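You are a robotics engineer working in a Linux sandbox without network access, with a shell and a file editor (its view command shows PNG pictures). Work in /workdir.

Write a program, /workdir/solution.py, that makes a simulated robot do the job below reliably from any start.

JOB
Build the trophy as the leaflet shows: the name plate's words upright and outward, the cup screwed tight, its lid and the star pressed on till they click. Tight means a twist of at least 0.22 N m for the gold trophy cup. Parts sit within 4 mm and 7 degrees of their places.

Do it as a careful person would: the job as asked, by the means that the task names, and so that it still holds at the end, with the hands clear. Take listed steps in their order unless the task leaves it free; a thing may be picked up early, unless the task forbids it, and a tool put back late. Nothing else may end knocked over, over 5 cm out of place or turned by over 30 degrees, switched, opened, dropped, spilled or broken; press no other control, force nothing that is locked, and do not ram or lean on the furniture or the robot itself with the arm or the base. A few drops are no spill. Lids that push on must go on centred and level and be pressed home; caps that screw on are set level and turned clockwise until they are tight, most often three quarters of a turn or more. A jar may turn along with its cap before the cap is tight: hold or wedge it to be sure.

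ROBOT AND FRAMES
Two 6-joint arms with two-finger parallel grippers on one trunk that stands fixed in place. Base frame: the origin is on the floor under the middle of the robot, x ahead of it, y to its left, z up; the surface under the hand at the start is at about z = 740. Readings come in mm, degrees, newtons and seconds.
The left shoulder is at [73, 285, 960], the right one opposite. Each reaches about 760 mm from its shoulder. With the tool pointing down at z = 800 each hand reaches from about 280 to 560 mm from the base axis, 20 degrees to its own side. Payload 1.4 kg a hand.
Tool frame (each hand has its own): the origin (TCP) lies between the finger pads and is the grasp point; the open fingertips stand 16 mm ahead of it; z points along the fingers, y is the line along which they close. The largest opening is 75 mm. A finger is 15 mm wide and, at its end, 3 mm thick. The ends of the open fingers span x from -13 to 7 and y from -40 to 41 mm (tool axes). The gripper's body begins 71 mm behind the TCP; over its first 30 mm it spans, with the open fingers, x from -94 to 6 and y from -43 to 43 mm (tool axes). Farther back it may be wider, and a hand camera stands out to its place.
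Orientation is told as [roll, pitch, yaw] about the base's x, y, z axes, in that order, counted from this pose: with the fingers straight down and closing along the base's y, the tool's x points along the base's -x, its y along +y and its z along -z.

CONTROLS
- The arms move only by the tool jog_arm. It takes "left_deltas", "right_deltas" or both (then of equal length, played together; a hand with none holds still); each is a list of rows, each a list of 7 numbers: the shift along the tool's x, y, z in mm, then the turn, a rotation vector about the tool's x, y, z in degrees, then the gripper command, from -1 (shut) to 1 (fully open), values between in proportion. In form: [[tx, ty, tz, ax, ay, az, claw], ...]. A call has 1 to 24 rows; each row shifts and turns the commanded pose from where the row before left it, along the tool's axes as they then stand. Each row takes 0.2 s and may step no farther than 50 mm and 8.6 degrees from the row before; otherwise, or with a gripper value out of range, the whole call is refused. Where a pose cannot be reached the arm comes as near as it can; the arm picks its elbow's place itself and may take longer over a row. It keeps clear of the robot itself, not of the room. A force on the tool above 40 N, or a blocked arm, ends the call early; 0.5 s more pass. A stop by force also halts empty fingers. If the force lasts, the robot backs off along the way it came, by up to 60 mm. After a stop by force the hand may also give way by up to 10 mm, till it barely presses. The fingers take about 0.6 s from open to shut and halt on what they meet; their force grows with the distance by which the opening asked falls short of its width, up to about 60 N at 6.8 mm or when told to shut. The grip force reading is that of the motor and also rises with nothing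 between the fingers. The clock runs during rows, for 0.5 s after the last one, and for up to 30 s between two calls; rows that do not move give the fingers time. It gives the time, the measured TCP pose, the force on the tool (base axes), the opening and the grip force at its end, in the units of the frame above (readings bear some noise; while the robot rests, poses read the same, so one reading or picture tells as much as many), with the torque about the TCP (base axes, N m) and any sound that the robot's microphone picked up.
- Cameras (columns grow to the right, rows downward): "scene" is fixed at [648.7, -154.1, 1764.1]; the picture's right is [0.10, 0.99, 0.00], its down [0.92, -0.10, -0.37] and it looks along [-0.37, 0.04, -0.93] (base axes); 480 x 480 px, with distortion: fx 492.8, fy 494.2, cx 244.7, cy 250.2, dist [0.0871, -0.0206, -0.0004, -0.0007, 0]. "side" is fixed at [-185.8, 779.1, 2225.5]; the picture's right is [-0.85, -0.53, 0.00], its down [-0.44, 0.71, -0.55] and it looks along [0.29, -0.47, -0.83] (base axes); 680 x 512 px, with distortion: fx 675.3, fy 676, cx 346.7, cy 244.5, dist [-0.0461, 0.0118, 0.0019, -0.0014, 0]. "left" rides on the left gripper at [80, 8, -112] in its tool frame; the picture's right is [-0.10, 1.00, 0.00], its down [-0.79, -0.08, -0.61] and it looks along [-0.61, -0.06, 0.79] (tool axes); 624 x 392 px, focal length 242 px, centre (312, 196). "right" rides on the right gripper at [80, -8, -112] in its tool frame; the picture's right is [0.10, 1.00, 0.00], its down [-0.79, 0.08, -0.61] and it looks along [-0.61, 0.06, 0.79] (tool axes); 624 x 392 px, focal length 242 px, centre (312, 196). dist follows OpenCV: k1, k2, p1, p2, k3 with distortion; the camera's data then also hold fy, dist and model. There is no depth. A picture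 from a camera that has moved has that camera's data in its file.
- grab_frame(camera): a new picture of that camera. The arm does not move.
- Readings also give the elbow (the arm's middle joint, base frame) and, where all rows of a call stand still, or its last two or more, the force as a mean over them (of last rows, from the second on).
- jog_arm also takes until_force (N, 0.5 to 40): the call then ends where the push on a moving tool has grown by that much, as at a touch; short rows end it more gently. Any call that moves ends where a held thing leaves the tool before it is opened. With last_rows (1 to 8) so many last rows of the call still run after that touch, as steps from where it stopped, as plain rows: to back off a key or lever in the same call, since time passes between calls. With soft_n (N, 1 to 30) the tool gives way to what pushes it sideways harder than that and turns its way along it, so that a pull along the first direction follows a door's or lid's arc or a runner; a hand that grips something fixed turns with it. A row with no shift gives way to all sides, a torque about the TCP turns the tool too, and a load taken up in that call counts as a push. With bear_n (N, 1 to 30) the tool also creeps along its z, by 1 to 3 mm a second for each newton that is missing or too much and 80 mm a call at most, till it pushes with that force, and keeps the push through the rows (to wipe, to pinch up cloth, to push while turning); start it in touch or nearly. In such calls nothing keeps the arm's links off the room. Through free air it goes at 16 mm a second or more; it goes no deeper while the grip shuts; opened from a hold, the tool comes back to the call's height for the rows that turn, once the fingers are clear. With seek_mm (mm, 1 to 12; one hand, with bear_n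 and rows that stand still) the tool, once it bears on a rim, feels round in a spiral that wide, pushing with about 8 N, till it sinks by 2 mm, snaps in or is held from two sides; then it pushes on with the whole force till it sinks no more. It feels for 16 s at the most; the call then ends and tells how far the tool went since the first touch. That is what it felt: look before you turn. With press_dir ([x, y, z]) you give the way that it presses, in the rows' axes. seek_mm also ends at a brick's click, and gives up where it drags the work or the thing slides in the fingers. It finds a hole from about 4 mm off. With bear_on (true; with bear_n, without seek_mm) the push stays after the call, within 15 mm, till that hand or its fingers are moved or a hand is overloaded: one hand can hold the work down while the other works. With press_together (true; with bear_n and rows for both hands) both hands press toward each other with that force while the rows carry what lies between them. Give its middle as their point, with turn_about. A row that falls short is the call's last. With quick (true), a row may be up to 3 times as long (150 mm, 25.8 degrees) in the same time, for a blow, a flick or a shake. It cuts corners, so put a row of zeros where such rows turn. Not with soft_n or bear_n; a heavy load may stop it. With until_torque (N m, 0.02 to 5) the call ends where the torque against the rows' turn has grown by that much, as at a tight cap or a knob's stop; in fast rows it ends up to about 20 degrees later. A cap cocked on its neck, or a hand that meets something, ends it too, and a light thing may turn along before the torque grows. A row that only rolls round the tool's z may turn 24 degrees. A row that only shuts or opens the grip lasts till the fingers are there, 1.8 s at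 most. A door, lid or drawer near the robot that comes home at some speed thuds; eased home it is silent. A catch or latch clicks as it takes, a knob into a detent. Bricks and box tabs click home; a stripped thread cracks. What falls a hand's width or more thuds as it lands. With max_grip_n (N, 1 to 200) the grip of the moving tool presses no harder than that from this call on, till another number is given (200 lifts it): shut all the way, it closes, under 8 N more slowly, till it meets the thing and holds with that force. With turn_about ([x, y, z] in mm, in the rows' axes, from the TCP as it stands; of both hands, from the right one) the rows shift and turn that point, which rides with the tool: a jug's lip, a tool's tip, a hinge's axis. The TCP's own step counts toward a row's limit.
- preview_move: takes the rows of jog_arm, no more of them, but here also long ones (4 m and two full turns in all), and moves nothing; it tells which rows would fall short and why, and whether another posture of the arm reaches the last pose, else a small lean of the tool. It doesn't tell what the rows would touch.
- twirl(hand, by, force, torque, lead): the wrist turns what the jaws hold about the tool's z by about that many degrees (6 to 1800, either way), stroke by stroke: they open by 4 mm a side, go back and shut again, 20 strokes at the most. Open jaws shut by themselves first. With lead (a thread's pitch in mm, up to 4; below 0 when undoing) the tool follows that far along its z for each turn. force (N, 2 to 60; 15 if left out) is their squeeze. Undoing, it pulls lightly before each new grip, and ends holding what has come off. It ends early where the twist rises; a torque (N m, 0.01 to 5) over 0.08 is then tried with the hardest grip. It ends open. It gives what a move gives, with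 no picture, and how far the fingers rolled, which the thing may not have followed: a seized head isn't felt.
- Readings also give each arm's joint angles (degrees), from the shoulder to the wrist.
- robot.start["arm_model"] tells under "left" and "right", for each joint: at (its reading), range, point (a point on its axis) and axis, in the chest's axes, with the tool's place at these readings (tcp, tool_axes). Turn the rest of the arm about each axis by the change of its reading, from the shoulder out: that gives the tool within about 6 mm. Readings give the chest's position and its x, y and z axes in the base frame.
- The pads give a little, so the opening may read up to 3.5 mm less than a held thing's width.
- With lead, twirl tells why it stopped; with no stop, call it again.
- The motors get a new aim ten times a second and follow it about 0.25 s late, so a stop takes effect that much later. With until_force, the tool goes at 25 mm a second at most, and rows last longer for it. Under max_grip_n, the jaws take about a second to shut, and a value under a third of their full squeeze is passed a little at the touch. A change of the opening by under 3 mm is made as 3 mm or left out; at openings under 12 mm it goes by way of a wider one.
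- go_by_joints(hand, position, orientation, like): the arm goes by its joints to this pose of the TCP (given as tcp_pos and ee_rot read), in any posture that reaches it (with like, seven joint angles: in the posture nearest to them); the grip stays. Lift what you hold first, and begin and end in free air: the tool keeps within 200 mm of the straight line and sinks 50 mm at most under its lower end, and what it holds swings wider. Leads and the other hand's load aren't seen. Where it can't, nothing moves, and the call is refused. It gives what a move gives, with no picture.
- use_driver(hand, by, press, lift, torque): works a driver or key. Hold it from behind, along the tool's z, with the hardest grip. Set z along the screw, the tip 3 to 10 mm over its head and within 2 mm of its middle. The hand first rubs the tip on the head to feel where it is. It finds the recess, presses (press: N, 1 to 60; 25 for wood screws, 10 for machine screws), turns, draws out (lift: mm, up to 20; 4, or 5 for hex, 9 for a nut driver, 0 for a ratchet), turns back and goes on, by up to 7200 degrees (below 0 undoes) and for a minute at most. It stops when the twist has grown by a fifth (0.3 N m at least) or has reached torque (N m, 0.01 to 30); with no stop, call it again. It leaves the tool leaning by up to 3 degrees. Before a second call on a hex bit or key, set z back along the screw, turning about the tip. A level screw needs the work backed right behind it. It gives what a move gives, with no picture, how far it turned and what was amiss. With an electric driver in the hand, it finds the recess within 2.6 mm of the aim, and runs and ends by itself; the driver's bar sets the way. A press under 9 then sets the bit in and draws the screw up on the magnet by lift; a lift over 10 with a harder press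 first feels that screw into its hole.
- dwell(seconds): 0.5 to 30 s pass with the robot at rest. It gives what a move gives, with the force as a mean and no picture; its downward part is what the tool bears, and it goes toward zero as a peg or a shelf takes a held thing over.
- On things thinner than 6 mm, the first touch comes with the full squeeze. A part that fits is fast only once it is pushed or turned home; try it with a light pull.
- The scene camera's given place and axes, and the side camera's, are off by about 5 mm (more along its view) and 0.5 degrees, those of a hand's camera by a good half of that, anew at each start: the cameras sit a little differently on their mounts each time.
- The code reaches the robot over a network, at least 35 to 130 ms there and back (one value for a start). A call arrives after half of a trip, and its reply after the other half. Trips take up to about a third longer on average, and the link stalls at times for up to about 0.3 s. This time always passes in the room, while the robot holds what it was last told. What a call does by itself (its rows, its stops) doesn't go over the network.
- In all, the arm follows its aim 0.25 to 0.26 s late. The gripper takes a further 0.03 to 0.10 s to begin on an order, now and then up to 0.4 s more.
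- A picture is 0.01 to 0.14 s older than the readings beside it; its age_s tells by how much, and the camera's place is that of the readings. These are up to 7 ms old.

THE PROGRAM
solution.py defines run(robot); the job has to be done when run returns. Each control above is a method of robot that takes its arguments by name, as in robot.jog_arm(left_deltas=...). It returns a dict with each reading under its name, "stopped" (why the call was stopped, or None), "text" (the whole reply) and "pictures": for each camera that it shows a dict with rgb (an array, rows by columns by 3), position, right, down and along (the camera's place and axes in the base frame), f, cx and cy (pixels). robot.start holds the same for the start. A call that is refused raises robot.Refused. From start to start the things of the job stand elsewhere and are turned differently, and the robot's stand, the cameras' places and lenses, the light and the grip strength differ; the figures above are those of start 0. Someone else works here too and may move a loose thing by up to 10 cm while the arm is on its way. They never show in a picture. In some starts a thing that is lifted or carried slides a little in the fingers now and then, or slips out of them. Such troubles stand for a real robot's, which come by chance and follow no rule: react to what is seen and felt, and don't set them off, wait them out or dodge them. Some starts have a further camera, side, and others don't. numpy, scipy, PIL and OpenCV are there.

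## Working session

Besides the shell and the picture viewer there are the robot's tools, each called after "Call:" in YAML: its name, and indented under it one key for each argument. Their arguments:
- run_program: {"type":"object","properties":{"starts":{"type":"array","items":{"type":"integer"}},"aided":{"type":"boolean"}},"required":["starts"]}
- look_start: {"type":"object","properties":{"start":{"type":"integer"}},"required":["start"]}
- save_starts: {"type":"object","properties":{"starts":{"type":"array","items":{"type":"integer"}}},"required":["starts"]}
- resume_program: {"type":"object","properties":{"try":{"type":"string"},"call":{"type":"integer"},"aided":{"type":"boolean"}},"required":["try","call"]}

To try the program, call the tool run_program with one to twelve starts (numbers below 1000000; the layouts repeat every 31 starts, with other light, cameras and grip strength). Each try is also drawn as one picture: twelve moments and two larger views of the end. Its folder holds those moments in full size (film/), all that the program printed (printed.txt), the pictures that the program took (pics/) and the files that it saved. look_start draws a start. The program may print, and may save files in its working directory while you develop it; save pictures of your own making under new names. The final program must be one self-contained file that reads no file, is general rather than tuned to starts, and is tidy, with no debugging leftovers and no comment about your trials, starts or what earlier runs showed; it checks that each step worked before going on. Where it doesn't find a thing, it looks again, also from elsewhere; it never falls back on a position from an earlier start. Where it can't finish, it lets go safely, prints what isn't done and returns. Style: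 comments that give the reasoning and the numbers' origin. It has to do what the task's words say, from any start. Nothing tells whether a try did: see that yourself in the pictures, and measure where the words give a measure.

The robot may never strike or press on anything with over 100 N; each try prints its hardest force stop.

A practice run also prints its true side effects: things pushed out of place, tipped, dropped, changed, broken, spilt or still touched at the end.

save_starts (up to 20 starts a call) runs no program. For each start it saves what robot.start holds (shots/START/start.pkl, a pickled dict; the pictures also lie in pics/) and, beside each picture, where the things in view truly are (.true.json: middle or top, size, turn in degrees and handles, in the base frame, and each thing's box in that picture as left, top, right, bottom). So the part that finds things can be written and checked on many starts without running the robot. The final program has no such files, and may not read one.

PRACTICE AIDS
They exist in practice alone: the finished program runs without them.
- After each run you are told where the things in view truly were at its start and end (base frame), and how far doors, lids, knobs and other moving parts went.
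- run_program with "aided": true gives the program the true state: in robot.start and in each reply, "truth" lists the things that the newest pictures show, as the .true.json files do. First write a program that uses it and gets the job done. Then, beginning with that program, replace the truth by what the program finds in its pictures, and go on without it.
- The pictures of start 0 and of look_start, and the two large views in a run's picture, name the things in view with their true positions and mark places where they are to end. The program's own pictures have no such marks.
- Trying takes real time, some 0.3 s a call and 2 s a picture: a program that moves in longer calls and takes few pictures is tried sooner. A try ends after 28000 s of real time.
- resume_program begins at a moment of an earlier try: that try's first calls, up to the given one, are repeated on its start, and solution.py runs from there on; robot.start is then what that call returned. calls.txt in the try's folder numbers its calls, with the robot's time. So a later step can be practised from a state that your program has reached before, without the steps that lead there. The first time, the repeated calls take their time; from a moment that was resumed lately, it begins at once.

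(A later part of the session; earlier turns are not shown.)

View /workdir/runs/065_start3/film.png

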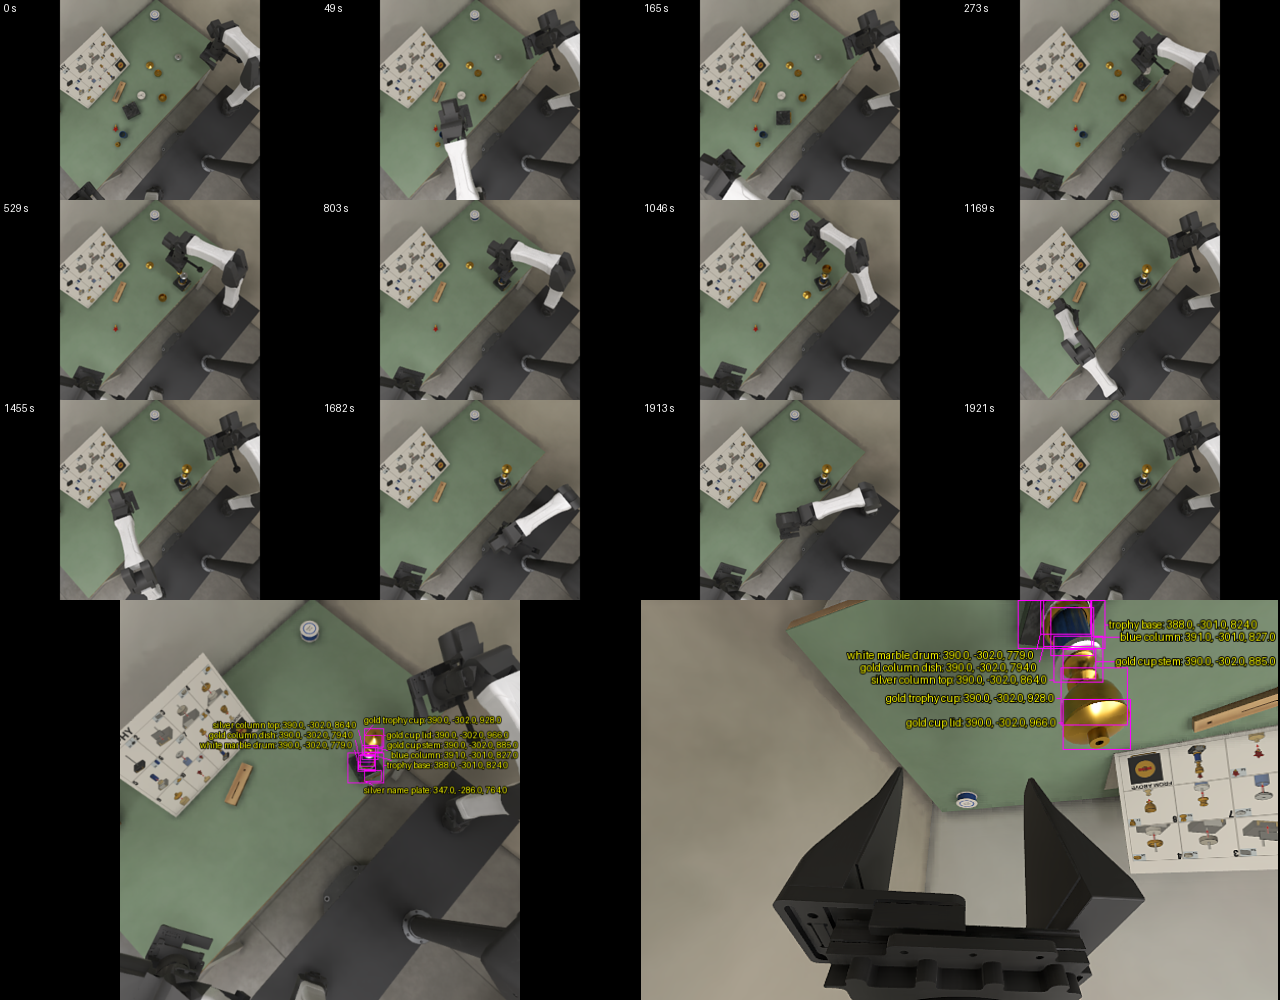

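```bash
cd /workdir && wc -l src/*.py && cat src/a_geo.py src/b_shapes.py src/c_parts.py
```

```text
   144 src/a_geo.py
   162 src/b_shapes.py
    76 src/c_parts.py
   192 src/d_view.py
   228 src/e_find.py
   201 src/f_arm.py
   150 src/g_room.py
   344 src/h_bench.py
   380 src/i_hands.py
   456 src/j_job.py
    13 src/z_run.py
  2346 total
import copy
import itertools
from collections import namedtuple
from functools import cached_property

import cv2
import numpy as np
from scipy.optimize import linear_sum_assignment
from scipy.spatial.distance import cdist
from scipy.spatial.transform import Rotation

# ---------------------------------------------------------------------------------------------
# Geometry. Poses are 4 x 4 matrices; lengths are in mm, angles in degrees.
# ---------------------------------------------------------------------------------------------

TABLE = 740.0                                   # height of the work top, from the job sheet
X, Y, Z = np.eye(3)
DOWN = np.diag([-1.0, 1.0, -1.0, 1.0])          # the tool's axes at roll = pitch = yaw = 0
norm = np.linalg.norm


def shift(*offset):
    """A translation, given as three numbers or as a vector; an array of vectors gives an array of poses."""
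    offset = np.asarray(offset[0] if len(offset) == 1 else offset, float)
    T = np.tile(np.eye(4), (*offset.shape[:-1], 1, 1))
    T[..., :3, 3] = offset
    return T


def turn(axis, degrees):
    """A rotation about a unit axis; an array of angles gives an array of poses."""
    a = np.radians(degrees)[..., None, None]
    K = np.zeros((4, 4))
    K[:3, :3] = np.cross(np.eye(3), axis)
    return np.eye(4) + np.sin(a) * K + (1 - np.cos(a)) * (K @ K)


def twist(vector):
    """The rotation with this rotation vector."""
    T = np.eye(4)
    T[:3, :3] = Rotation.from_rotvec(vector, degrees=True).as_matrix()
    return T


def rotvec(T):
    return Rotation.from_matrix(T[..., :3, :3]).as_rotvec(degrees=True)


def inverse(T):
    return np.linalg.inv(T)


def place(T):
    return T[..., :3, 3]


def carry(T, points):
    return np.asarray(points, float) @ T[:3, :3].T + place(T)


def about(point, T):
    """The rotation T, made about the given point."""
    return shift(point) @ T @ shift(-np.asarray(point))


def at(point, T):
    """The orientation of T, put at the given point."""
    T = T.copy()
    T[:3, 3] = point
    return T


def between(A, B, part):
    """The pose that part of the way from A to B."""
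    return at(place(A) + part * (place(B) - place(A)), twist(part * rotvec(B @ inverse(A))) @ A)


def heading(vector):
    return np.degrees(np.arctan2(vector[1], vector[0]))


def angle(u, v):
    return np.degrees(np.arctan2(norm(np.cross(u, v)), np.dot(u, v)))


def aligning(u, v):
    """The least rotation that brings direction u onto direction v."""
    axis = np.cross(u, v)
    return twist(axis / max(norm(axis), 1e-12) * angle(u, v))


def wrap(degrees, period=360):
    return (degrees + period / 2) % period - period / 2


# ---------------------------------------------------------------------------------------------
# The arms' kinematics in closed form. Link lengths and joint ranges are those of
# robot.start["arm_model"], less its third joint, which is locked; the elbow is kept 8 degrees
# short of straight. side is 1 (left) or -1.
# ---------------------------------------------------------------------------------------------

RANGES = np.array([[-148, 173], [-88, 118], [22, 175], [-88, 88], [2, 178], [-118, 118]], float)
UPPER_ARM, FOREARM, WRIST_DROP = 264.0, np.array([245.0, 0, 60]), 74.0
WRIST_TO_TCP = np.array([-44.0, 0, -166.3])


def shoulder(side):
    return np.array([60.0, 300.0 * side, 960.0])


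def chain(side, q):
    """Tool pose, joint places and joint axes for joint angles q (any leading shape)."""
    q = np.moveaxis(np.asarray(q, float), -1, 0)
    links = [(shoulder(side), -side * Z, q[0]), (20 * X, Y, q[1]), (UPPER_ARM * Z, Y, q[2] - 90),
             (FOREARM, Y, q[3] - 90), (-WRIST_DROP * Z, side * X, q[4] - 90), (0 * Z, side * Z, q[5])]
    T, places, axes = np.eye(4), [], []
    for offset, axis, degrees in links:
        T = T @ shift(offset) @ turn(axis, degrees)
        places.append(place(T))
        axes.append(T[..., :3, :3] @ axis)
    return T @ shift(WRIST_TO_TCP) @ DOWN, np.stack(places, -2), np.stack(axes, -2)


def solve_joints(side, T):
    """Elbow-up joint angles for tool poses T (any leading shape); NaN where it is too far."""
    flange = T @ DOWN @ shift(-WRIST_TO_TCP)
    x, y, z = np.moveaxis(place(flange) - shoulder(side), -1, 0)
    azimuth = np.degrees(np.arctan2(y, x))
    M = turn(Z, -azimuth) @ flange
    pitch = np.arctan2(M[..., 0, 2], M[..., 2, 2])
    swing = np.degrees(np.arcsin(np.clip(-M[..., 1, 2], -1, 1)))
    roll = np.degrees(np.arctan2(M[..., 1, 0], M[..., 1, 1]))
    out, up = np.hypot(x, y) - 20 + WRIST_DROP * np.sin(pitch), z + WRIST_DROP * np.cos(pitch)
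    span, a, b = np.hypot(out, up), UPPER_ARM, norm(FOREARM)
    with np.errstate(invalid='ignore'):
        lean = np.degrees(np.arctan2(out, up) - np.arccos((a * a + span ** 2 - b * b) / (2 * a * span)))
        bend = np.degrees(np.arccos((span ** 2 - a * a - b * b) / (2 * a * b))) + heading(FOREARM[::2])
    return np.stack([-side * azimuth, lean, bend, np.degrees(pitch) - lean - bend + 180,
                     90 + side * swing, side * roll], -1)


def leeway(q):
    """Degrees left to the nearest joint limit; very negative where there is no solution."""
    return np.nan_to_num(np.minimum(q - RANGES[:, 0], RANGES[:, 1] - q).min(-1), nan=-999)


# ---------------------------------------------------------------------------------------------
# Shapes. Each piece tells what lies inside it, which edges it offers to an eye (points,
# tangents, weights) and which point sets make up its outline.
# ---------------------------------------------------------------------------------------------

GREEN, GREY, GOLD, RED, BLUE = range(5)         # colour classes; GOLD takes in wood, GREY black and white
SKIN = 0.15                                     # an edge must not be hidden by its own surface


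def circle(radius, z, count):
    a = np.linspace(0, 2 * np.pi, count, endpoint=False)
    return np.c_[radius * np.cos(a), radius * np.sin(a), np.full(count, z)]


def segment(a, b, step, weight):
    count = int(norm(b - a) / step + 0.5)
    u = (np.arange(count)[:, None] + 0.5) / max(count, 1)
    return np.c_[a + u * (b - a), np.tile(np.r_[b - a, weight], (count, 1))]


class Lathe:
    """A turned piece: outer and bore are (radius, z) profiles, rings its crisp circular edges.

    Polished flanks mirror the table, so that their outline is faint; flank is its weight.
    """

    def __init__(self, colour, outer, bore=(), rings=(), flank=1.0):
        self.colour, self.rings, self.flank = colour, rings, flank
        self.underside = [ring for ring in (*outer[:1], *bore[:1]) if ring[1] == 0]
        self.outer, self.bore = np.array(outer, float), np.array(bore, float).reshape(-1, 2)
        self.patches = [np.vstack([circle(*a, 20), circle(*b, 20)]) for a, b in zip(outer, outer[1:])]

    def inside(self, P):
        r, z = np.hypot(P[..., 0], P[..., 1]), P[..., 2]
        solid = r < np.interp(z, self.outer[:, 1], self.outer[:, 0]) - SKIN
        if len(self.bore):
            solid &= r > np.interp(z, self.bore[:, 1], self.bore[:, 0], -1, -1) + SKIN
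        return solid & (z > self.outer[0, 1] + SKIN) & (z < self.outer[-1, 1] - SKIN)

    def edges(self, eye, step):
        found, rings = [], [*self.rings, *self.underside * int(eye[2] < 0)]
        for radius, z in rings:
            P = circle(radius, z, int(max(10, 2 * np.pi * radius / step)))
            found.append(np.c_[P, -P[:, 1], P[:, 0], 0 * P[:, 0], np.ones(len(P))])
        # The outline of the flanks: ring points where the surface turns away from the eye.
        reach, bearing = max(norm(eye[:2]), 1e-6), heading(eye)
        slopes = np.arctan2(*np.diff(self.outer, axis=0).T)

        def grazing(radius, z, slope):
            cosine = (radius + np.tan(slope) * (eye[2] - z)) / reach
            return np.degrees(np.arccos(np.clip(cosine, -1, 1)))

        for a, b, slope in zip(self.outer, self.outer[1:], slopes):
            half = grazing(*a, slope)
            for sign in (-1, 1) if 0 < half < 180 else ():
                ends = carry(turn(Z, bearing + sign * half), [[a[0], 0, a[1]], [b[0], 0, b[1]]])
                found.append(segment(*ends, step, self.flank))
        for (radius, z), below, above in zip(self.outer, np.r_[np.pi / 2, slopes], np.r_[slopes, -np.pi / 2]):
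            if below > above and (radius, z) not in rings:
                P = circle(radius, z, int(max(10, 2 * np.pi * radius / step)))
                off = abs(wrap(heading(P.T) - bearing))
                P = P[(off > grazing(radius, z, below)) & (off < grazing(radius, z, above))]
                found.append(np.c_[P, -P[:, 1], P[:, 0], 0 * P[:, 0], np.full(len(P), self.flank)])
        return np.vstack(found)


class Prism:
    """A polygon drawn out from z = low to z = high."""

    def __init__(self, colour, polygon, low, high, weight=1.0):
        self.colour, self.weight, self.low, self.high = colour, weight, low, high
        self.polygon = np.array(polygon, float)
        self.sides = list(zip(self.polygon, np.roll(self.polygon, -1, 0)))
        middle = self.polygon.mean(0)
        self.patches = [np.array([[*p, z] for p in (a, b, middle) for z in (low, high)]) for a, b in self.sides]

    def inside(self, P):
        middle = self.polygon.mean(0)
        x, y = (P[..., k] + SKIN * np.sign(P[..., k] - middle[k]) for k in (0, 1))
        solid = np.zeros(x.shape, bool)
        for a, b in self.sides:
            if a[1] != b[1]:
                solid ^= ((a[1] > y) != (b[1] > y)) & (x < a[0] + (y - a[1]) * (b[0] - a[0]) / (b[1] - a[1]))
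        return solid & (P[..., 2] > self.low + SKIN) & (P[..., 2] < self.high - SKIN)

    def edges(self, eye, step):
        lines = [(np.r_[a, z], np.r_[b, z]) for a, b in self.sides for z in (self.low, self.high)]
        lines += [(np.r_[a, self.low], np.r_[a, self.high]) for a in self.polygon]
        return np.vstack([segment(a, b, step, self.weight) for a, b in lines])


def box(colour, xs, ys, zs, weight=1.0):
    return Prism(colour, [(xs[i], ys[j]) for i, j in ((0, 0), (1, 0), (1, 1), (0, 1))], *zs, weight)


class Finger:
    """A finger that lies on the +y side of its pad's plane; rows are (z, least x, most x, thickness)."""

    colour = GREY

    def __init__(self, rows, grown=0.0):
        self.rows = np.array(rows, float) + grown * np.array([0, -1, 1, 1])
        self.rows[-1, 0] += grown
        corners = [[(x, y, z) for x in (x0, x1) for y in (0, thick)] for z, x0, x1, thick in self.rows]
        self.corners = np.array(corners)
        self.patches = [np.vstack(pair) for pair in zip(self.corners, self.corners[1:])]

    def inside(self, P):
        x0, x1, thick = (np.interp(P[..., 2], self.rows[:, 0], self.rows[:, k], np.nan, np.nan) for k in (1, 2, 3))
        return (P[..., 0] > x0 + SKIN) & (P[..., 0] < x1 - SKIN) & (P[..., 1] > SKIN) & (P[..., 1] < thick - SKIN)

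    def edges(self, eye, step):
        """The outline that the hand's own camera sees: the pad's far edge, the back's near edge, the tip."""
        line = np.vstack([self.corners[:, 0], self.corners[::-1, 3]])
        return np.vstack([segment(a, b, step, 1.0) for a, b in zip(line, line[1:])])


class Model:
    """Pieces, each with its pose in the model's frame."""

    # Distances along a line of sight at which it is tested for cover: fine near the edge itself.
    SIGHT = np.r_[np.arange(0.6, 6, 0.6), np.arange(6, 30, 1.5), np.arange(30, 200, 3)]

    def __init__(self, *pieces):
        self.pieces = [p if isinstance(p, tuple) else (p, np.eye(4)) for p in pieces]

    def __add__(self, other):
        return Model(*self.pieces, *other.pieces)

    def moved(self, T):
        return Model(*[(piece, T @ P) for piece, P in self.pieces])

    @cached_property
    def points(self):
        return np.vstack([carry(T, np.vstack(piece.patches)) for piece, T in self.pieces])

    @cached_property
    def middle(self):
        return (self.points.min(0) + self.points.max(0)) / 2

    def hides(self, points, eye):
        ways = (eye - points) / norm(eye - points, axis=1, keepdims=True)
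        hidden = np.zeros(len(points), bool)
        for piece, T in self.pieces:
            corners = np.vstack(piece.patches)
            samples = carry(inverse(T), points)[:, None] + (ways @ T[:3, :3])[:, None] * self.SIGHT[:, None]
            near = ((samples > corners.min(0) - 1) & (samples < corners.max(0) + 1)).all(2)
            hidden[np.nonzero(near)[0][piece.inside(samples[near])]] = True
        return hidden

    def edges(self, eye, step):
        """Rows of point, tangent and weight for the edges that the eye sees."""
        found = []
        for piece, T in self.pieces:
            E = piece.edges(carry(inverse(T), eye), step)
            found.append(np.c_[carry(T, E[:, :3]), E[:, 3:6] @ T[:3, :3].T, E[:, 6]])
        E = np.vstack(found)
        E = E[E[:, 6] > 0]
        E[:, 3:6] /= norm(E[:, 3:6], axis=1, keepdims=True)
        return E[~self.hides(E[:, :3], eye)]


# ---------------------------------------------------------------------------------------------
# The kit and the gripper, as measured in close-up pictures. A part's origin is the middle of
# its underside, with z up as it stands in the finished trophy.
# ---------------------------------------------------------------------------------------------

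BORE = 3.15                                     # radius of the holes that go over the 6 mm rod
ROD_TIP = 169.0                                 # above the table
THREAD = 4.5                                    # the cup's way down its thread: turns, and mm
PLATE_IN_STAND = shift(-25, 0, 4)
STAR_MIDDLE = 30.0                              # above the peg's end


def through(height):
    return [(BORE, 0), (BORE, height)]


def star_outline(tip, notch):
    return [carry(turn(Z, 36 * k), [0, notch if k % 2 else tip, 0])[:2] for k in range(10)]


MODELS = {
    'base': Model(box(GREY, (-44.7, 44.7), (-44.7, 44.7), (1.5, 30)),
                  Lathe(GREY, [(3, 30), (3, ROD_TIP)], flank=0.5),
                  box(GOLD, (-35.5, 35.5), (-50, -45), (3, 5), 0.4),
                  box(GOLD, (-35.5, -28), (-50, -45), (5, 23), 0.4),
                  box(GOLD, (28, 35.5), (-50, -45), (5, 23), 0.4)),
    'plate': Model(box(GREY, (-31, 31), (-1, 1), (0, 38))),
    'stand': Model(box(GOLD, (-75, 75), (-20, 20), (0, 14)), box(GREY, (49, 55), (-3, 3), (14, 14.2))),
    'drum': Model(Lathe(GREY, [(27.85, 0), (27.85, 18)], through(18), [(27.85, 18), (BORE, 18)])),
    'dish': Model(Lathe(GOLD, [(26, 0), (26.8, 2), (26.8, 6), (24.6, 12)], through(2.3) + [(21.8, 2.31), (21.8, 12)],
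                        [(24.6, 12), (21.8, 12), (21.8, 2.31), (BORE, 2.3)], 0.3)),
    'column': Model(Lathe(BLUE, [(19.55, 0), (19.55, 70)], [(16.8, 0), (16.8, 70)], [(19.55, 70), (16.8, 70)])),
    'top': Model(Lathe(GREY, [(16.5, 0), (16.5, 6), (23.85, 6.01), (23.85, 13.5), (18, 16)], through(16),
                       [(23.85, 13.5), (BORE, 16)], 0.5)),
    'stem': Model(Lathe(GOLD, [(16, 0), (16, 3.7), (9, 9), (9, 24), (12, 28)], through(28),
                        [(16, 3.7), (12, 28), (BORE, 28)], 0.5)),
    'cup': Model(Lathe(GOLD, [(14.2, 0), (14.2, 2.5), (7, 8), (7, 14), (19.7, 22), (24, 30), (26.5, 42), (27.6, 58)],
                       [(19.5, 32.5), (24.1, 58)], [(14.2, 2.5), (27.6, 58), (24.1, 58), (19.5, 32.5)], 0.3)),
    'lid': Model(Lathe(GOLD, [(23, 0), (23, 6), (28, 6.01), (28, 8.8), (7.9, 18.5), (7.9, 30)], [(3.2, 20), (3.2, 30)],
                       [(28, 8.8), (7.9, 18.5), (7.9, 30), (3.2, 30)], 0.5)),
    'star': Model((Prism(RED, star_outline(19, 9.3), -3, 3), shift(0, 0, STAR_MIDDLE) @ turn(X, 90)),
                  Lathe(GOLD, [(2.5, 0), (2.5, 8), (7, 8.01), (7, 11), (3.4, 11.01), (3.4, 21)], (),
                        [(7, 8.01), (7, 11)], 0.7)),
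}
MODELS['rack'] = MODELS['stand'] + MODELS['plate'].moved(PLATE_IN_STAND)
# Lying down, the star rests on its collar and its top point, which tips it by 5.5 degrees.
STAR_LYING = shift(0, STAR_MIDDLE, 7.9) @ turn(X, 95.5)


# The tilts at which a part that has fallen can come to rest, by its outline. Drum and column are alike at both ends.
TILTS = {'drum': [90], 'dish': [180], 'column': [90], 'top': [180], 'stem': [99, 180], 'cup': [72, 180], 'lid': [134]}


def resting(name):
    """A part's pose as it is laid out on the table; the plate's, once it is out of its stand."""
    return {'star': STAR_LYING, 'plate': shift(0, -19, 1) @ turn(X, -90)}.get(name, np.eye(4))


def toppled(name):
    """A part's other poses on the table, with its middle over the origin."""
    model = MODELS[name]
    return [shift(-carry(T, model.middle)[0], 0, -carry(T, model.points)[:, 2].min()) @ T
            for T in turn(Y, np.array(TILTS.get(name, ())))]


FINGER = [(-55.7, -51.9, 10.6, 21.4), (-13.6, -25.9, 8.4, 6.5), (3.9, -14.5, 7.8, 3.9), (15.6, -3.4, 7.7, 1.6)]
PALM = Model(box(GREY, (-94, 13), (-62, 62), (-100, -55), 0))
MOUNTS = {1: shift(80, 7.85, -111.1) @ twist([-28.43, -31.37, 91.75]),      # hand cameras in the tool frame
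          -1: shift(80, -7.85, -112.2) @ twist([-30.56, -27.71, 81.08])}


def fingers(opening, grown=0.0):
    finger, pad = Finger(FINGER, grown), shift(0, opening / 2 - grown / 2, 0)
    return Model((finger, pad), (finger, np.diag([1.0, -1, 1, 1]) @ pad))
```

```bash
cd /workdir && cat src/f_arm.py src/g_room.py
```

```text
# ---------------------------------------------------------------------------------------------
# Moving one arm. Its joints are soft and stick, so moves are worked out joint by joint.
# ---------------------------------------------------------------------------------------------

class Trouble(Exception):
    """A step did not go as it should."""


class Link:
    """The robot and its newest readings."""

    def __init__(self, robot):
        self.robot, self.reply = robot, robot.start

    def call(self, control, **arguments):
        self.reply = getattr(self.robot, control)(**arguments)
        return self.reply


class Arm:
    # Measured per joint: the angle by which it stops short of its aim, the play of its gear
    # to either side, and its stiffness in N m per degree.
    DRAG = np.array([0.24, 0.4, 0.48, 0.5, 0.46, 0.39])
    DRAG_PER_MM = np.array([0, 0.001, 0, 0, 0, 0])      # the shoulder's grows with the reach
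    PLAY = np.array([0.13, 0.02, 0, 0, 0.09, 0.05])
    STIFFNESS = np.array([1.4, 1.4, 1.4, 0.175, 0.175, 0.175])
    SCATTER = np.array([0.12, 0.2, 0.2, 0.17, 0.14, 0.14])     # degrees by which its stop varies

    def __init__(self, link, name):
        self.link, self.name, self.side = link, name, 1 if name == 'left' else -1
        self.rig, self.table_hue = Rig(self.side), None
        self.held, self.hold = None, None       # the thing in the fingers and its pose in the tool frame
        self.grip, self.first_hold = None, None     # how it was gripped, and its pose then
        self.unsure = False                     # whether its present pose is in doubt
        self.claw, self.heard = 1.0, ''
        self.width = 0.0                        # the opening at which the jaws last came to a halt
        self.push = np.zeros(3)                 # force that the tool is to exert, in N
        self.bias, self.play = np.array([0, 0, 1.0, 0, 0, 0]), np.zeros(6)
        self.command = self.motors

    def read(self, key):
        return np.array(self.link.reply[f'{self.name}_{key}'], float)

    @property
    def motors(self):
        rotation = Rotation.from_euler('xyz', self.read('ee_rot'), degrees=True).as_rotvec(degrees=True)
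        return solve_joints(self.side, shift(self.read('tcp_pos')) @ twist(rotation) @ DOWN)

    @property
    def q(self):
        return self.motors + self.play

    @property
    def pose(self):
        return self.rig.tool(self.q)

    @property
    def opening(self):
        return float(self.read('opening'))

    @property
    def force(self):
        return np.array(self.link.reply.get(f'{self.name}_mean force', self.read('contact_force')), float)

    def resync(self):
        """Rows count from the commanded pose, which can't be read: this sets it to the present one."""
        self.command, self.push = self.motors, np.zeros(3)
        try:
            self.link.call('go_by_joints', hand=self.name, position=self.read('tcp_pos').tolist(),
                           orientation=self.read('ee_rot').tolist(), like=self.read('joint angles').tolist())
        except self.link.robot.Refused:
            pass

    def rows(self, commands):
        """The jog rows that lead through these joint commands, within a row's 50 mm and 8.6 degrees."""
        rows = []
        for a, b in zip([self.command, *commands], commands):
            step = inverse(chain(self.side, a)[0]) @ chain(self.side, b)[0]
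            poses = chain(self.side, np.linspace(a, b, int(max(norm(place(step)) / 42, norm(rotvec(step)) / 7.5)) + 2))[0]
            steps = inverse(poses[:-1]) @ poses[1:]
            rows += np.c_[place(steps), rotvec(steps), np.full(len(steps), self.claw)].tolist()
        return rows

    def send(self, commands, rest=1, **options):
        rows = self.rows(commands) + [[0, 0, 0, 0, 0, 0, self.claw]] * rest
        self.command = commands[-1] if len(commands) else self.command
        for first in range(0, len(rows), 24):
            before = self.motors
            reply = self.link.call('jog_arm', **{f'{self.name}_deltas': rows[first:first + 24]}, **options)
            self.play = np.clip(self.play - (self.motors - before), -self.PLAY, self.PLAY)
            self.heard += str(reply.get('heard') or '')
            short = [key for key in reply if key.startswith(self.name) and 'out of reach' in key]
            if reply['stopped'] or short:
                self.resync()
                raise Trouble(f'the {self.name} arm stopped: {reply["stopped"] or short[0]}')

    def jacobian(self, q, point=(0, 0, 0)):
        """Shift of a point of the tool frame (mm) and turn of the tool (degrees) for a degree of each joint."""
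        tool, places, axes = chain(self.side, q + self.rig.errors[:6])
        return np.c_[np.radians(np.cross(axes, carry(tool, point) - places)), axes].T

    def follow(self, path, free=True, rest=1):
        """Leads the joints through these angles, each aimed past its goal by its drag.

        In free air, part of what is left of the error goes into the tool's bias for the next moves.
        """
        start, last, motors = self.q, self.q, self.motors
        way, commands = np.zeros(6), []
        for q in path:
            moves = abs(q - last) > 0.1
            way, last = np.where(moves, np.sign(q - last), way), np.where(moves, q, last)
            J = self.jacobian(q)
            aim = last + (self.DRAG + self.DRAG_PER_MM * np.degrees(norm(J[:2, 0])) + self.PLAY) * way
            # A force is made by aiming each joint off by its share of the torque, so the tool stays put.
            trim = np.degrees(J[:3].T) / 1000 @ self.push / self.STIFFNESS
            trim += np.linalg.solve(J.T @ J + 0.1 * np.eye(6), J.T @ self.bias)
            commands.append(np.where(way, aim, motors) + trim)
        self.send(commands, rest)
        if free:
            self.bias += 0.25 * J @ (np.clip(last - self.q, -0.8, 0.8) * (abs(self.q - start) > 0.2))

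    def swing(self, corners, pace):
        """Goes through the joint angles in corners, starting and ending gently; pace in mm a row."""
        corners = np.vstack([self.q, corners])
        tools = chain(self.side, corners)[0]
        lengths = np.maximum(norm(np.diff(place(tools), axis=0), axis=1), 5 * abs(np.diff(corners, axis=0)).max(1))
        along = np.r_[0, np.cumsum(lengths + 1e-3)]
        stations = along[-1] * (1 - np.cos(np.linspace(0, np.pi, int(1.5 * along[-1] / pace) + 3)[1:])) / 2
        self.follow(np.array([np.interp(stations, along, column) for column in corners.T]).T)

    def line(self, *goals, pace=15, free=True):
        """Moves the tool straight to a goal pose; of several, at once to the first and then on through the rest."""
        corners, poses = goals if len(goals) > 1 else [self.pose, *goals], []
        for a, b in zip(corners, corners[1:]):
            count = int(max(norm(place(b) - place(a)), 2 * norm(rotvec(b @ inverse(a)))) / pace) + 1
            poses += [between(a, b, k / count) for k in range(1, count + 1)]
        path = self.rig.joints(np.array([*goals[:-1][:1], *poses]))
        if leeway(path).min() < -1:
            raise Trouble(f'the {self.name} arm cannot reach that far')
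        self.follow(path, free)

    def nudge(self, goal, point=None, pace=3, free=True, weights=(1, 1, 1, 0.6, 0.6, 0.3)):
        """A small move that brings a point of the tool frame where the goal pose puts it.

        Each joint that moves adds its scatter, so the set of joints is taken that promises the
        least error; weights count it in mm and degrees. Tells whether any move was worth making.
        """
        pose, point = self.pose, np.zeros(3) if point is None else point
        wanted = np.r_[carry(goal, point) - carry(pose, point), rotvec(goal @ inverse(pose))] * weights
        J = self.jacobian(self.q, point) * np.array(weights)[:, None]
        # Elbow and wrist stop less surely as the arm straightens.
        scatter = self.SCATTER * (1 + np.array([0, 0, 1, 1, 0, 0]) * (max(80 - self.q[2], 0) / 30) ** 2)
        options = []
        for used in itertools.product((0, 1), repeat=6):
            step = np.linalg.lstsq(J * used, wanted, rcond=None)[0]
            if (abs(step) > 0.11).sum() == sum(used) and leeway(self.q + step) > min(0, leeway(self.q)) - 0.5:
                options.append((norm(J @ step - wanted) ** 2 + norm(J * used * scatter) ** 2, step))
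        step = min(options, key=lambda option: option[0])[1]
        if abs(step).max() < 0.1:
            return False
        self.follow(np.linspace(self.q, self.q + step, int(norm(wanted[:3]) / pace) + 2)[1:], free)
        return True

    def settle(self, goal, point=None, tries=3, **options):
        """Gets as near to the goal pose as the joints' friction allows."""
        if norm(place(goal) - place(self.pose)) > 12 or norm(rotvec(goal @ inverse(self.pose))) > 4:
            self.line(goal)
        for _ in range(tries):
            if not self.nudge(goal, point, **options):
                break

    def press(self, newtons):
        """Bears down with that force, where the tool is."""
        self.push = -newtons * Z
        self.follow([self.q], free=False, rest=3)

    def open(self, width):
        self.claw = float(np.clip(width / 37.5 - 1, -1, 1))
        self.held, self.hold, self.unsure = None, None, False
        self.send([], 2)

    def shut(self, newtons):
        # A joint that is still aimed past its goal would creep on at the jaws' jolt.
        self.follow([self.q], free=False, rest=0)
        self.claw = -1.0
        self.send([], 3, max_grip_n=newtons)
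        self.width = self.opening
        return self.width

    def look(self):
        """A picture from the hand's camera, posed in the base frame, with the hand's own cover marked."""
        view = View(self.link.robot.grab_frame(camera=self.name)['pictures'][self.name], self.table_hue)
        view.reading, view.pose = self.q, self.rig.camera(self.q)
        return self.covered(view)

    def covered(self, view):
        view.cover = (fingers(self.opening, 1) + PALM).moved(view.pose @ inverse(self.rig.mount))
        view.paint(view.cover, view.labels, colour=UNSEEN)
        return view


# ---------------------------------------------------------------------------------------------
# Free space, and ways through it.
# ---------------------------------------------------------------------------------------------

SHELF = np.array([158.0, 0, 865])                # the upper front edge of the robot's own shelf, from its pictures


def hand_spheres(side, opening):
    """Centres (tool frame) and radii of spheres that wrap the fingers, body, wrist and camera."""
    half = np.array(Finger(FINGER).corners)
    half = np.vstack([*half, *(half[:-1] + half[1:]) / 2]) + [0, opening / 2, 0]
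    spheres = [(*p, 0) for p in np.vstack([half, half * [1, -1, 1]])]
    spheres += [(x, y, -80, 26) for x in (-72, -40, -10) for y in (-36, 0, 36)]
    spheres += [(-44, 0, -125, 36), (-44, 0, -165, 36), (80, 8 * side, -112, 24), (35, 0, -118, 14)]
    return np.array(spheres, float)


def cylinder_gap(points, x, y, radius, top):
    out, up = np.hypot(points[..., 0] - x, points[..., 1] - y) - radius, points[..., 2] - top
    return np.hypot(np.maximum(out, 0), np.maximum(up, 0)) + np.minimum(np.maximum(out, up), 0)


def facing(side, point, tilt, yaw=0.0):
    """A tool pose at the point: leaning away from the arm by tilt, then turned about the vertical."""
    return shift(point) @ turn(Z, heading(point - shoulder(side)) + yaw) @ turn(Y, -np.asarray(tilt)) @ DOWN


def polar(side, bearing, radius, z):
    return carry(turn(Z, bearing), radius * X) + shoulder(side) * [1, 1, 0] + z * Z


class Room:
    """Where the table lies, and what stands on or behind it."""

    CELL, CORNER, CELLS = 10.0, np.array([0.0, -900.0]), (110, 180)     # a grid over the arms' reach

    def __init__(self):
        self.posts = {}                         # name -> [(x, y, radius, top)]
        self.centres = np.moveaxis(np.indices(self.CELLS), 0, -1) * self.CELL + self.CORNER
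        self.walls = self.boards = np.full(self.CELLS, 999.0)
        self.table = np.zeros(self.CELLS)

    def lookup(self, grid, points):
        cells = np.clip((points[..., :2] - self.CORNER) / self.CELL + 0.5, 0, np.array(self.CELLS) - 1).astype(int)
        return grid[cells[..., 0], cells[..., 1]]

    def chart(self, views):
        """Table top is what shows green in at least two pictures; what rises behind it is in the way."""
        points, votes = np.dstack([self.centres, np.full(self.CELLS, TABLE)]), np.zeros(self.CELLS)
        for view in views:
            uv = view.pixels(points)
            green = cv2.erode((view.labels == GREEN).astype(np.uint8), np.ones((3, 3)))
            votes += cv2.remap(green, uv.astype(np.float32), None, cv2.INTER_NEAREST) * view.shows(uv)
        for x, y, radius, _ in itertools.chain(*self.posts.values()):
            votes[norm(self.centres - [x, y], axis=2) < radius + 15] = 2
        disc = cv2.getStructuringElement(cv2.MORPH_ELLIPSE, (13, 13))       # fills in what the parts hide
        table = cv2.morphologyEx((votes >= 2).astype(np.uint8), cv2.MORPH_OPEN, np.ones((3, 3)))
        patches = cv2.connectedComponents(cv2.morphologyEx(table, cv2.MORPH_CLOSE, disc))[1]
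        table = (patches == np.bincount(patches[patches > 0]).argmax()).astype(np.uint8)
        # Walls may stand anywhere round the table but between it and the robot; what stands within its outline is lower.
        robot = ((np.array([[0, -520], [0, 520]]) - self.CORNER) / self.CELL).astype(np.int32)[:, None, ::-1]
        within, free = (cv2.fillConvexPoly(np.zeros_like(table), cv2.convexHull(points), 1)
                        for points in (cv2.findNonZero(table), np.vstack([cv2.findNonZero(table), robot])))
        behind = (table == 0) & np.any([self.lookup(cv2.erode(table, np.ones((5, 5))), u * self.centres)
                                        for u in np.linspace(0.2, 1, 30)], axis=0)
        within = cv2.erode(within, np.ones((5, 5))) > 0

        def distance(blocked):
            inner, outer = (cv2.distanceTransform(m.astype(np.uint8), cv2.DIST_L2, 5) for m in (blocked, ~blocked))
            return self.CELL * np.minimum(outer - inner, 99)

        self.walls, self.boards, self.table = (distance(blocked) for blocked in (behind & ~within | (free == 0), behind & within, table == 0))

    def gap(self, points, skip=()):
        """Distance of points from the walls, the leaflet and all things but those in skip."""
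        height = points[..., 2] - TABLE
        # The leaflet stands on the table, 265 mm high, and leans back by a third of that.
        gap = np.minimum(self.lookup(self.walls, points),
                         np.maximum(self.lookup(self.boards, points) + 0.3 * height, height - 275))
        for name, posts in self.posts.items():
            for post in posts if name not in skip else ():
                gap = np.minimum(gap, cylinder_gap(points, *post))
        return gap

    def body(self, arm, q, opening, load=None):
        """Spheres (centres for each posture, radii) of an arm with its hand and load."""
        spheres = hand_spheres(arm.side, opening)
        if load is not None:
            spheres = np.vstack([spheres, np.c_[load, np.zeros(len(load))]])
        tool, places, _ = chain(arm.side, q + arm.rig.errors[:6])
        hand = spheres[:, :3] @ np.swapaxes(tool[..., :3, :3], -1, -2) + place(tool)[..., None, :]
        links = [places[..., k, :] * (1 - u) + places[..., k + 1, :] * u for k in (1, 2) for u in (0.25, 0.5, 0.75, 1)]
        centres = np.concatenate([hand, np.stack(links, -2)], -2) + arm.rig.errors[6:9]
        return centres, np.r_[spheres[:, 3], [40] * len(links)]

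    def clearance(self, arm, q, opening, load=None, skip=(), floor=True):
        """The least gap round the arm for each posture in q. Without floor, fingers and load may touch the table."""
        q = np.nan_to_num(q)
        centres, radii = self.body(arm, q, opening, load)
        gap = np.minimum(self.gap(centres, skip), np.where(floor | (radii > 0), centres[..., 2] - TABLE, 999))
        gap[..., :-8] = np.minimum(gap, self.own_gap(arm, q, centres))[..., :-8]
        if 'other arm' not in skip:
            theirs, their_radii = self.body(arm.other, arm.other.q, arm.other.opening)
            for centre, radius in [*zip(theirs[-21::2], their_radii[-21::2]), (place(arm.other.pose), 10)]:
                gap = np.minimum(gap, norm(centres - centre, axis=-1) - radius - 25)
        return (gap - radii).min(-1)

    @staticmethod
    def own_gap(arm, q, centres):
        """Distance from the robot's shelf and shoulders, both where they are and where its controller keeps off them."""
        drawn = (chain(arm.side, q)[0] @ inverse(arm.rig.tool(q)))[..., None, :3, :]
        points = np.array([centres, (drawn[..., :3] @ centres[..., None])[..., 0] + drawn[..., 3]])
        return np.min([np.maximum(points[..., 0] - SHELF[0], points[..., 2] - SHELF[2]),
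                       *(cylinder_gap(points, *shoulder(side)[:2], 60, 1000) for side in (1, -1))], axis=(0, 1))

    def route(self, arm, goal, load=None):
        """Joint-space corners of the shortest of some ways to the goal that keeps 25 mm clear."""
        start, side = arm.q, arm.side
        stations = [(radius, z, tilt) for z, tilt in ((880, 0), (880, 30), (960, 10), (1020, 20), (1100, 35), (1180, 50))
                    for radius in (260, 340, 420, 500)]
        bends = arm.rig.joints(np.array([facing(side, polar(side, 0, r, z), tilt) for r, z, tilt in stations]))
        ways = [[goal]]
        for bend in bends[leeway(bends) > 3]:
            a, m, b = (np.r_[q[0], bend[1:4], q[4:]] for q in (start, (start + goal) / 2, goal))
            level = [np.r_[q[0], bend[1:]] for q in (start, goal)]
            ways += [[a, goal], [m, goal], [b, goal], [a, b, goal], [*level, goal]]
        # Beside something tall, the hand has to go straight up first or come straight down.
        lifts = arm.rig.joints(shift(np.outer([60, 120, 180], Z)) @ arm.rig.tool(np.array([start, goal]))[:, None])
        up, down = (q[leeway(q) > 3] for q in lifts)
        ways += [[*first, *way[:-1], *last[::-1], goal] for way in ways for first, last in ((up, ()), ((), down), (up, down))]

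        def dense(way):
            corners = np.vstack([start, way])
            return np.vstack([np.linspace(p, q, int(abs(q - p).max() / 2.5) + 2) for p, q in zip(corners, corners[1:])])

        best = (-np.inf, None)
        for way in sorted(ways, key=lambda way: norm(np.diff([start, *way], axis=0) * [2, 1, 1, 0.6, 0.6, 0.3], axis=1).sum()):
            path = dense(way)
            gaps = self.clearance(arm, path, arm.opening, load)
            travelled = np.r_[0, np.cumsum(norm(np.diff(place(chain(side, path)[0]), axis=0), axis=1))]
            # Near its ends a way can't be asked to keep much clearer than the ends themselves.
            needed = np.minimum(25, np.minimum(gaps[0] + 0.15 * travelled, gaps[-1] + 0.15 * (travelled[-1] - travelled)) - 4)
            best = max(best, ((gaps - needed).min(), way), key=lambda option: option[0])
            if best[0] >= 0:
                break
        if best[0] < -15:
            raise Trouble(f'there is no clear way for the {arm.name} arm')
        return best[1]
```

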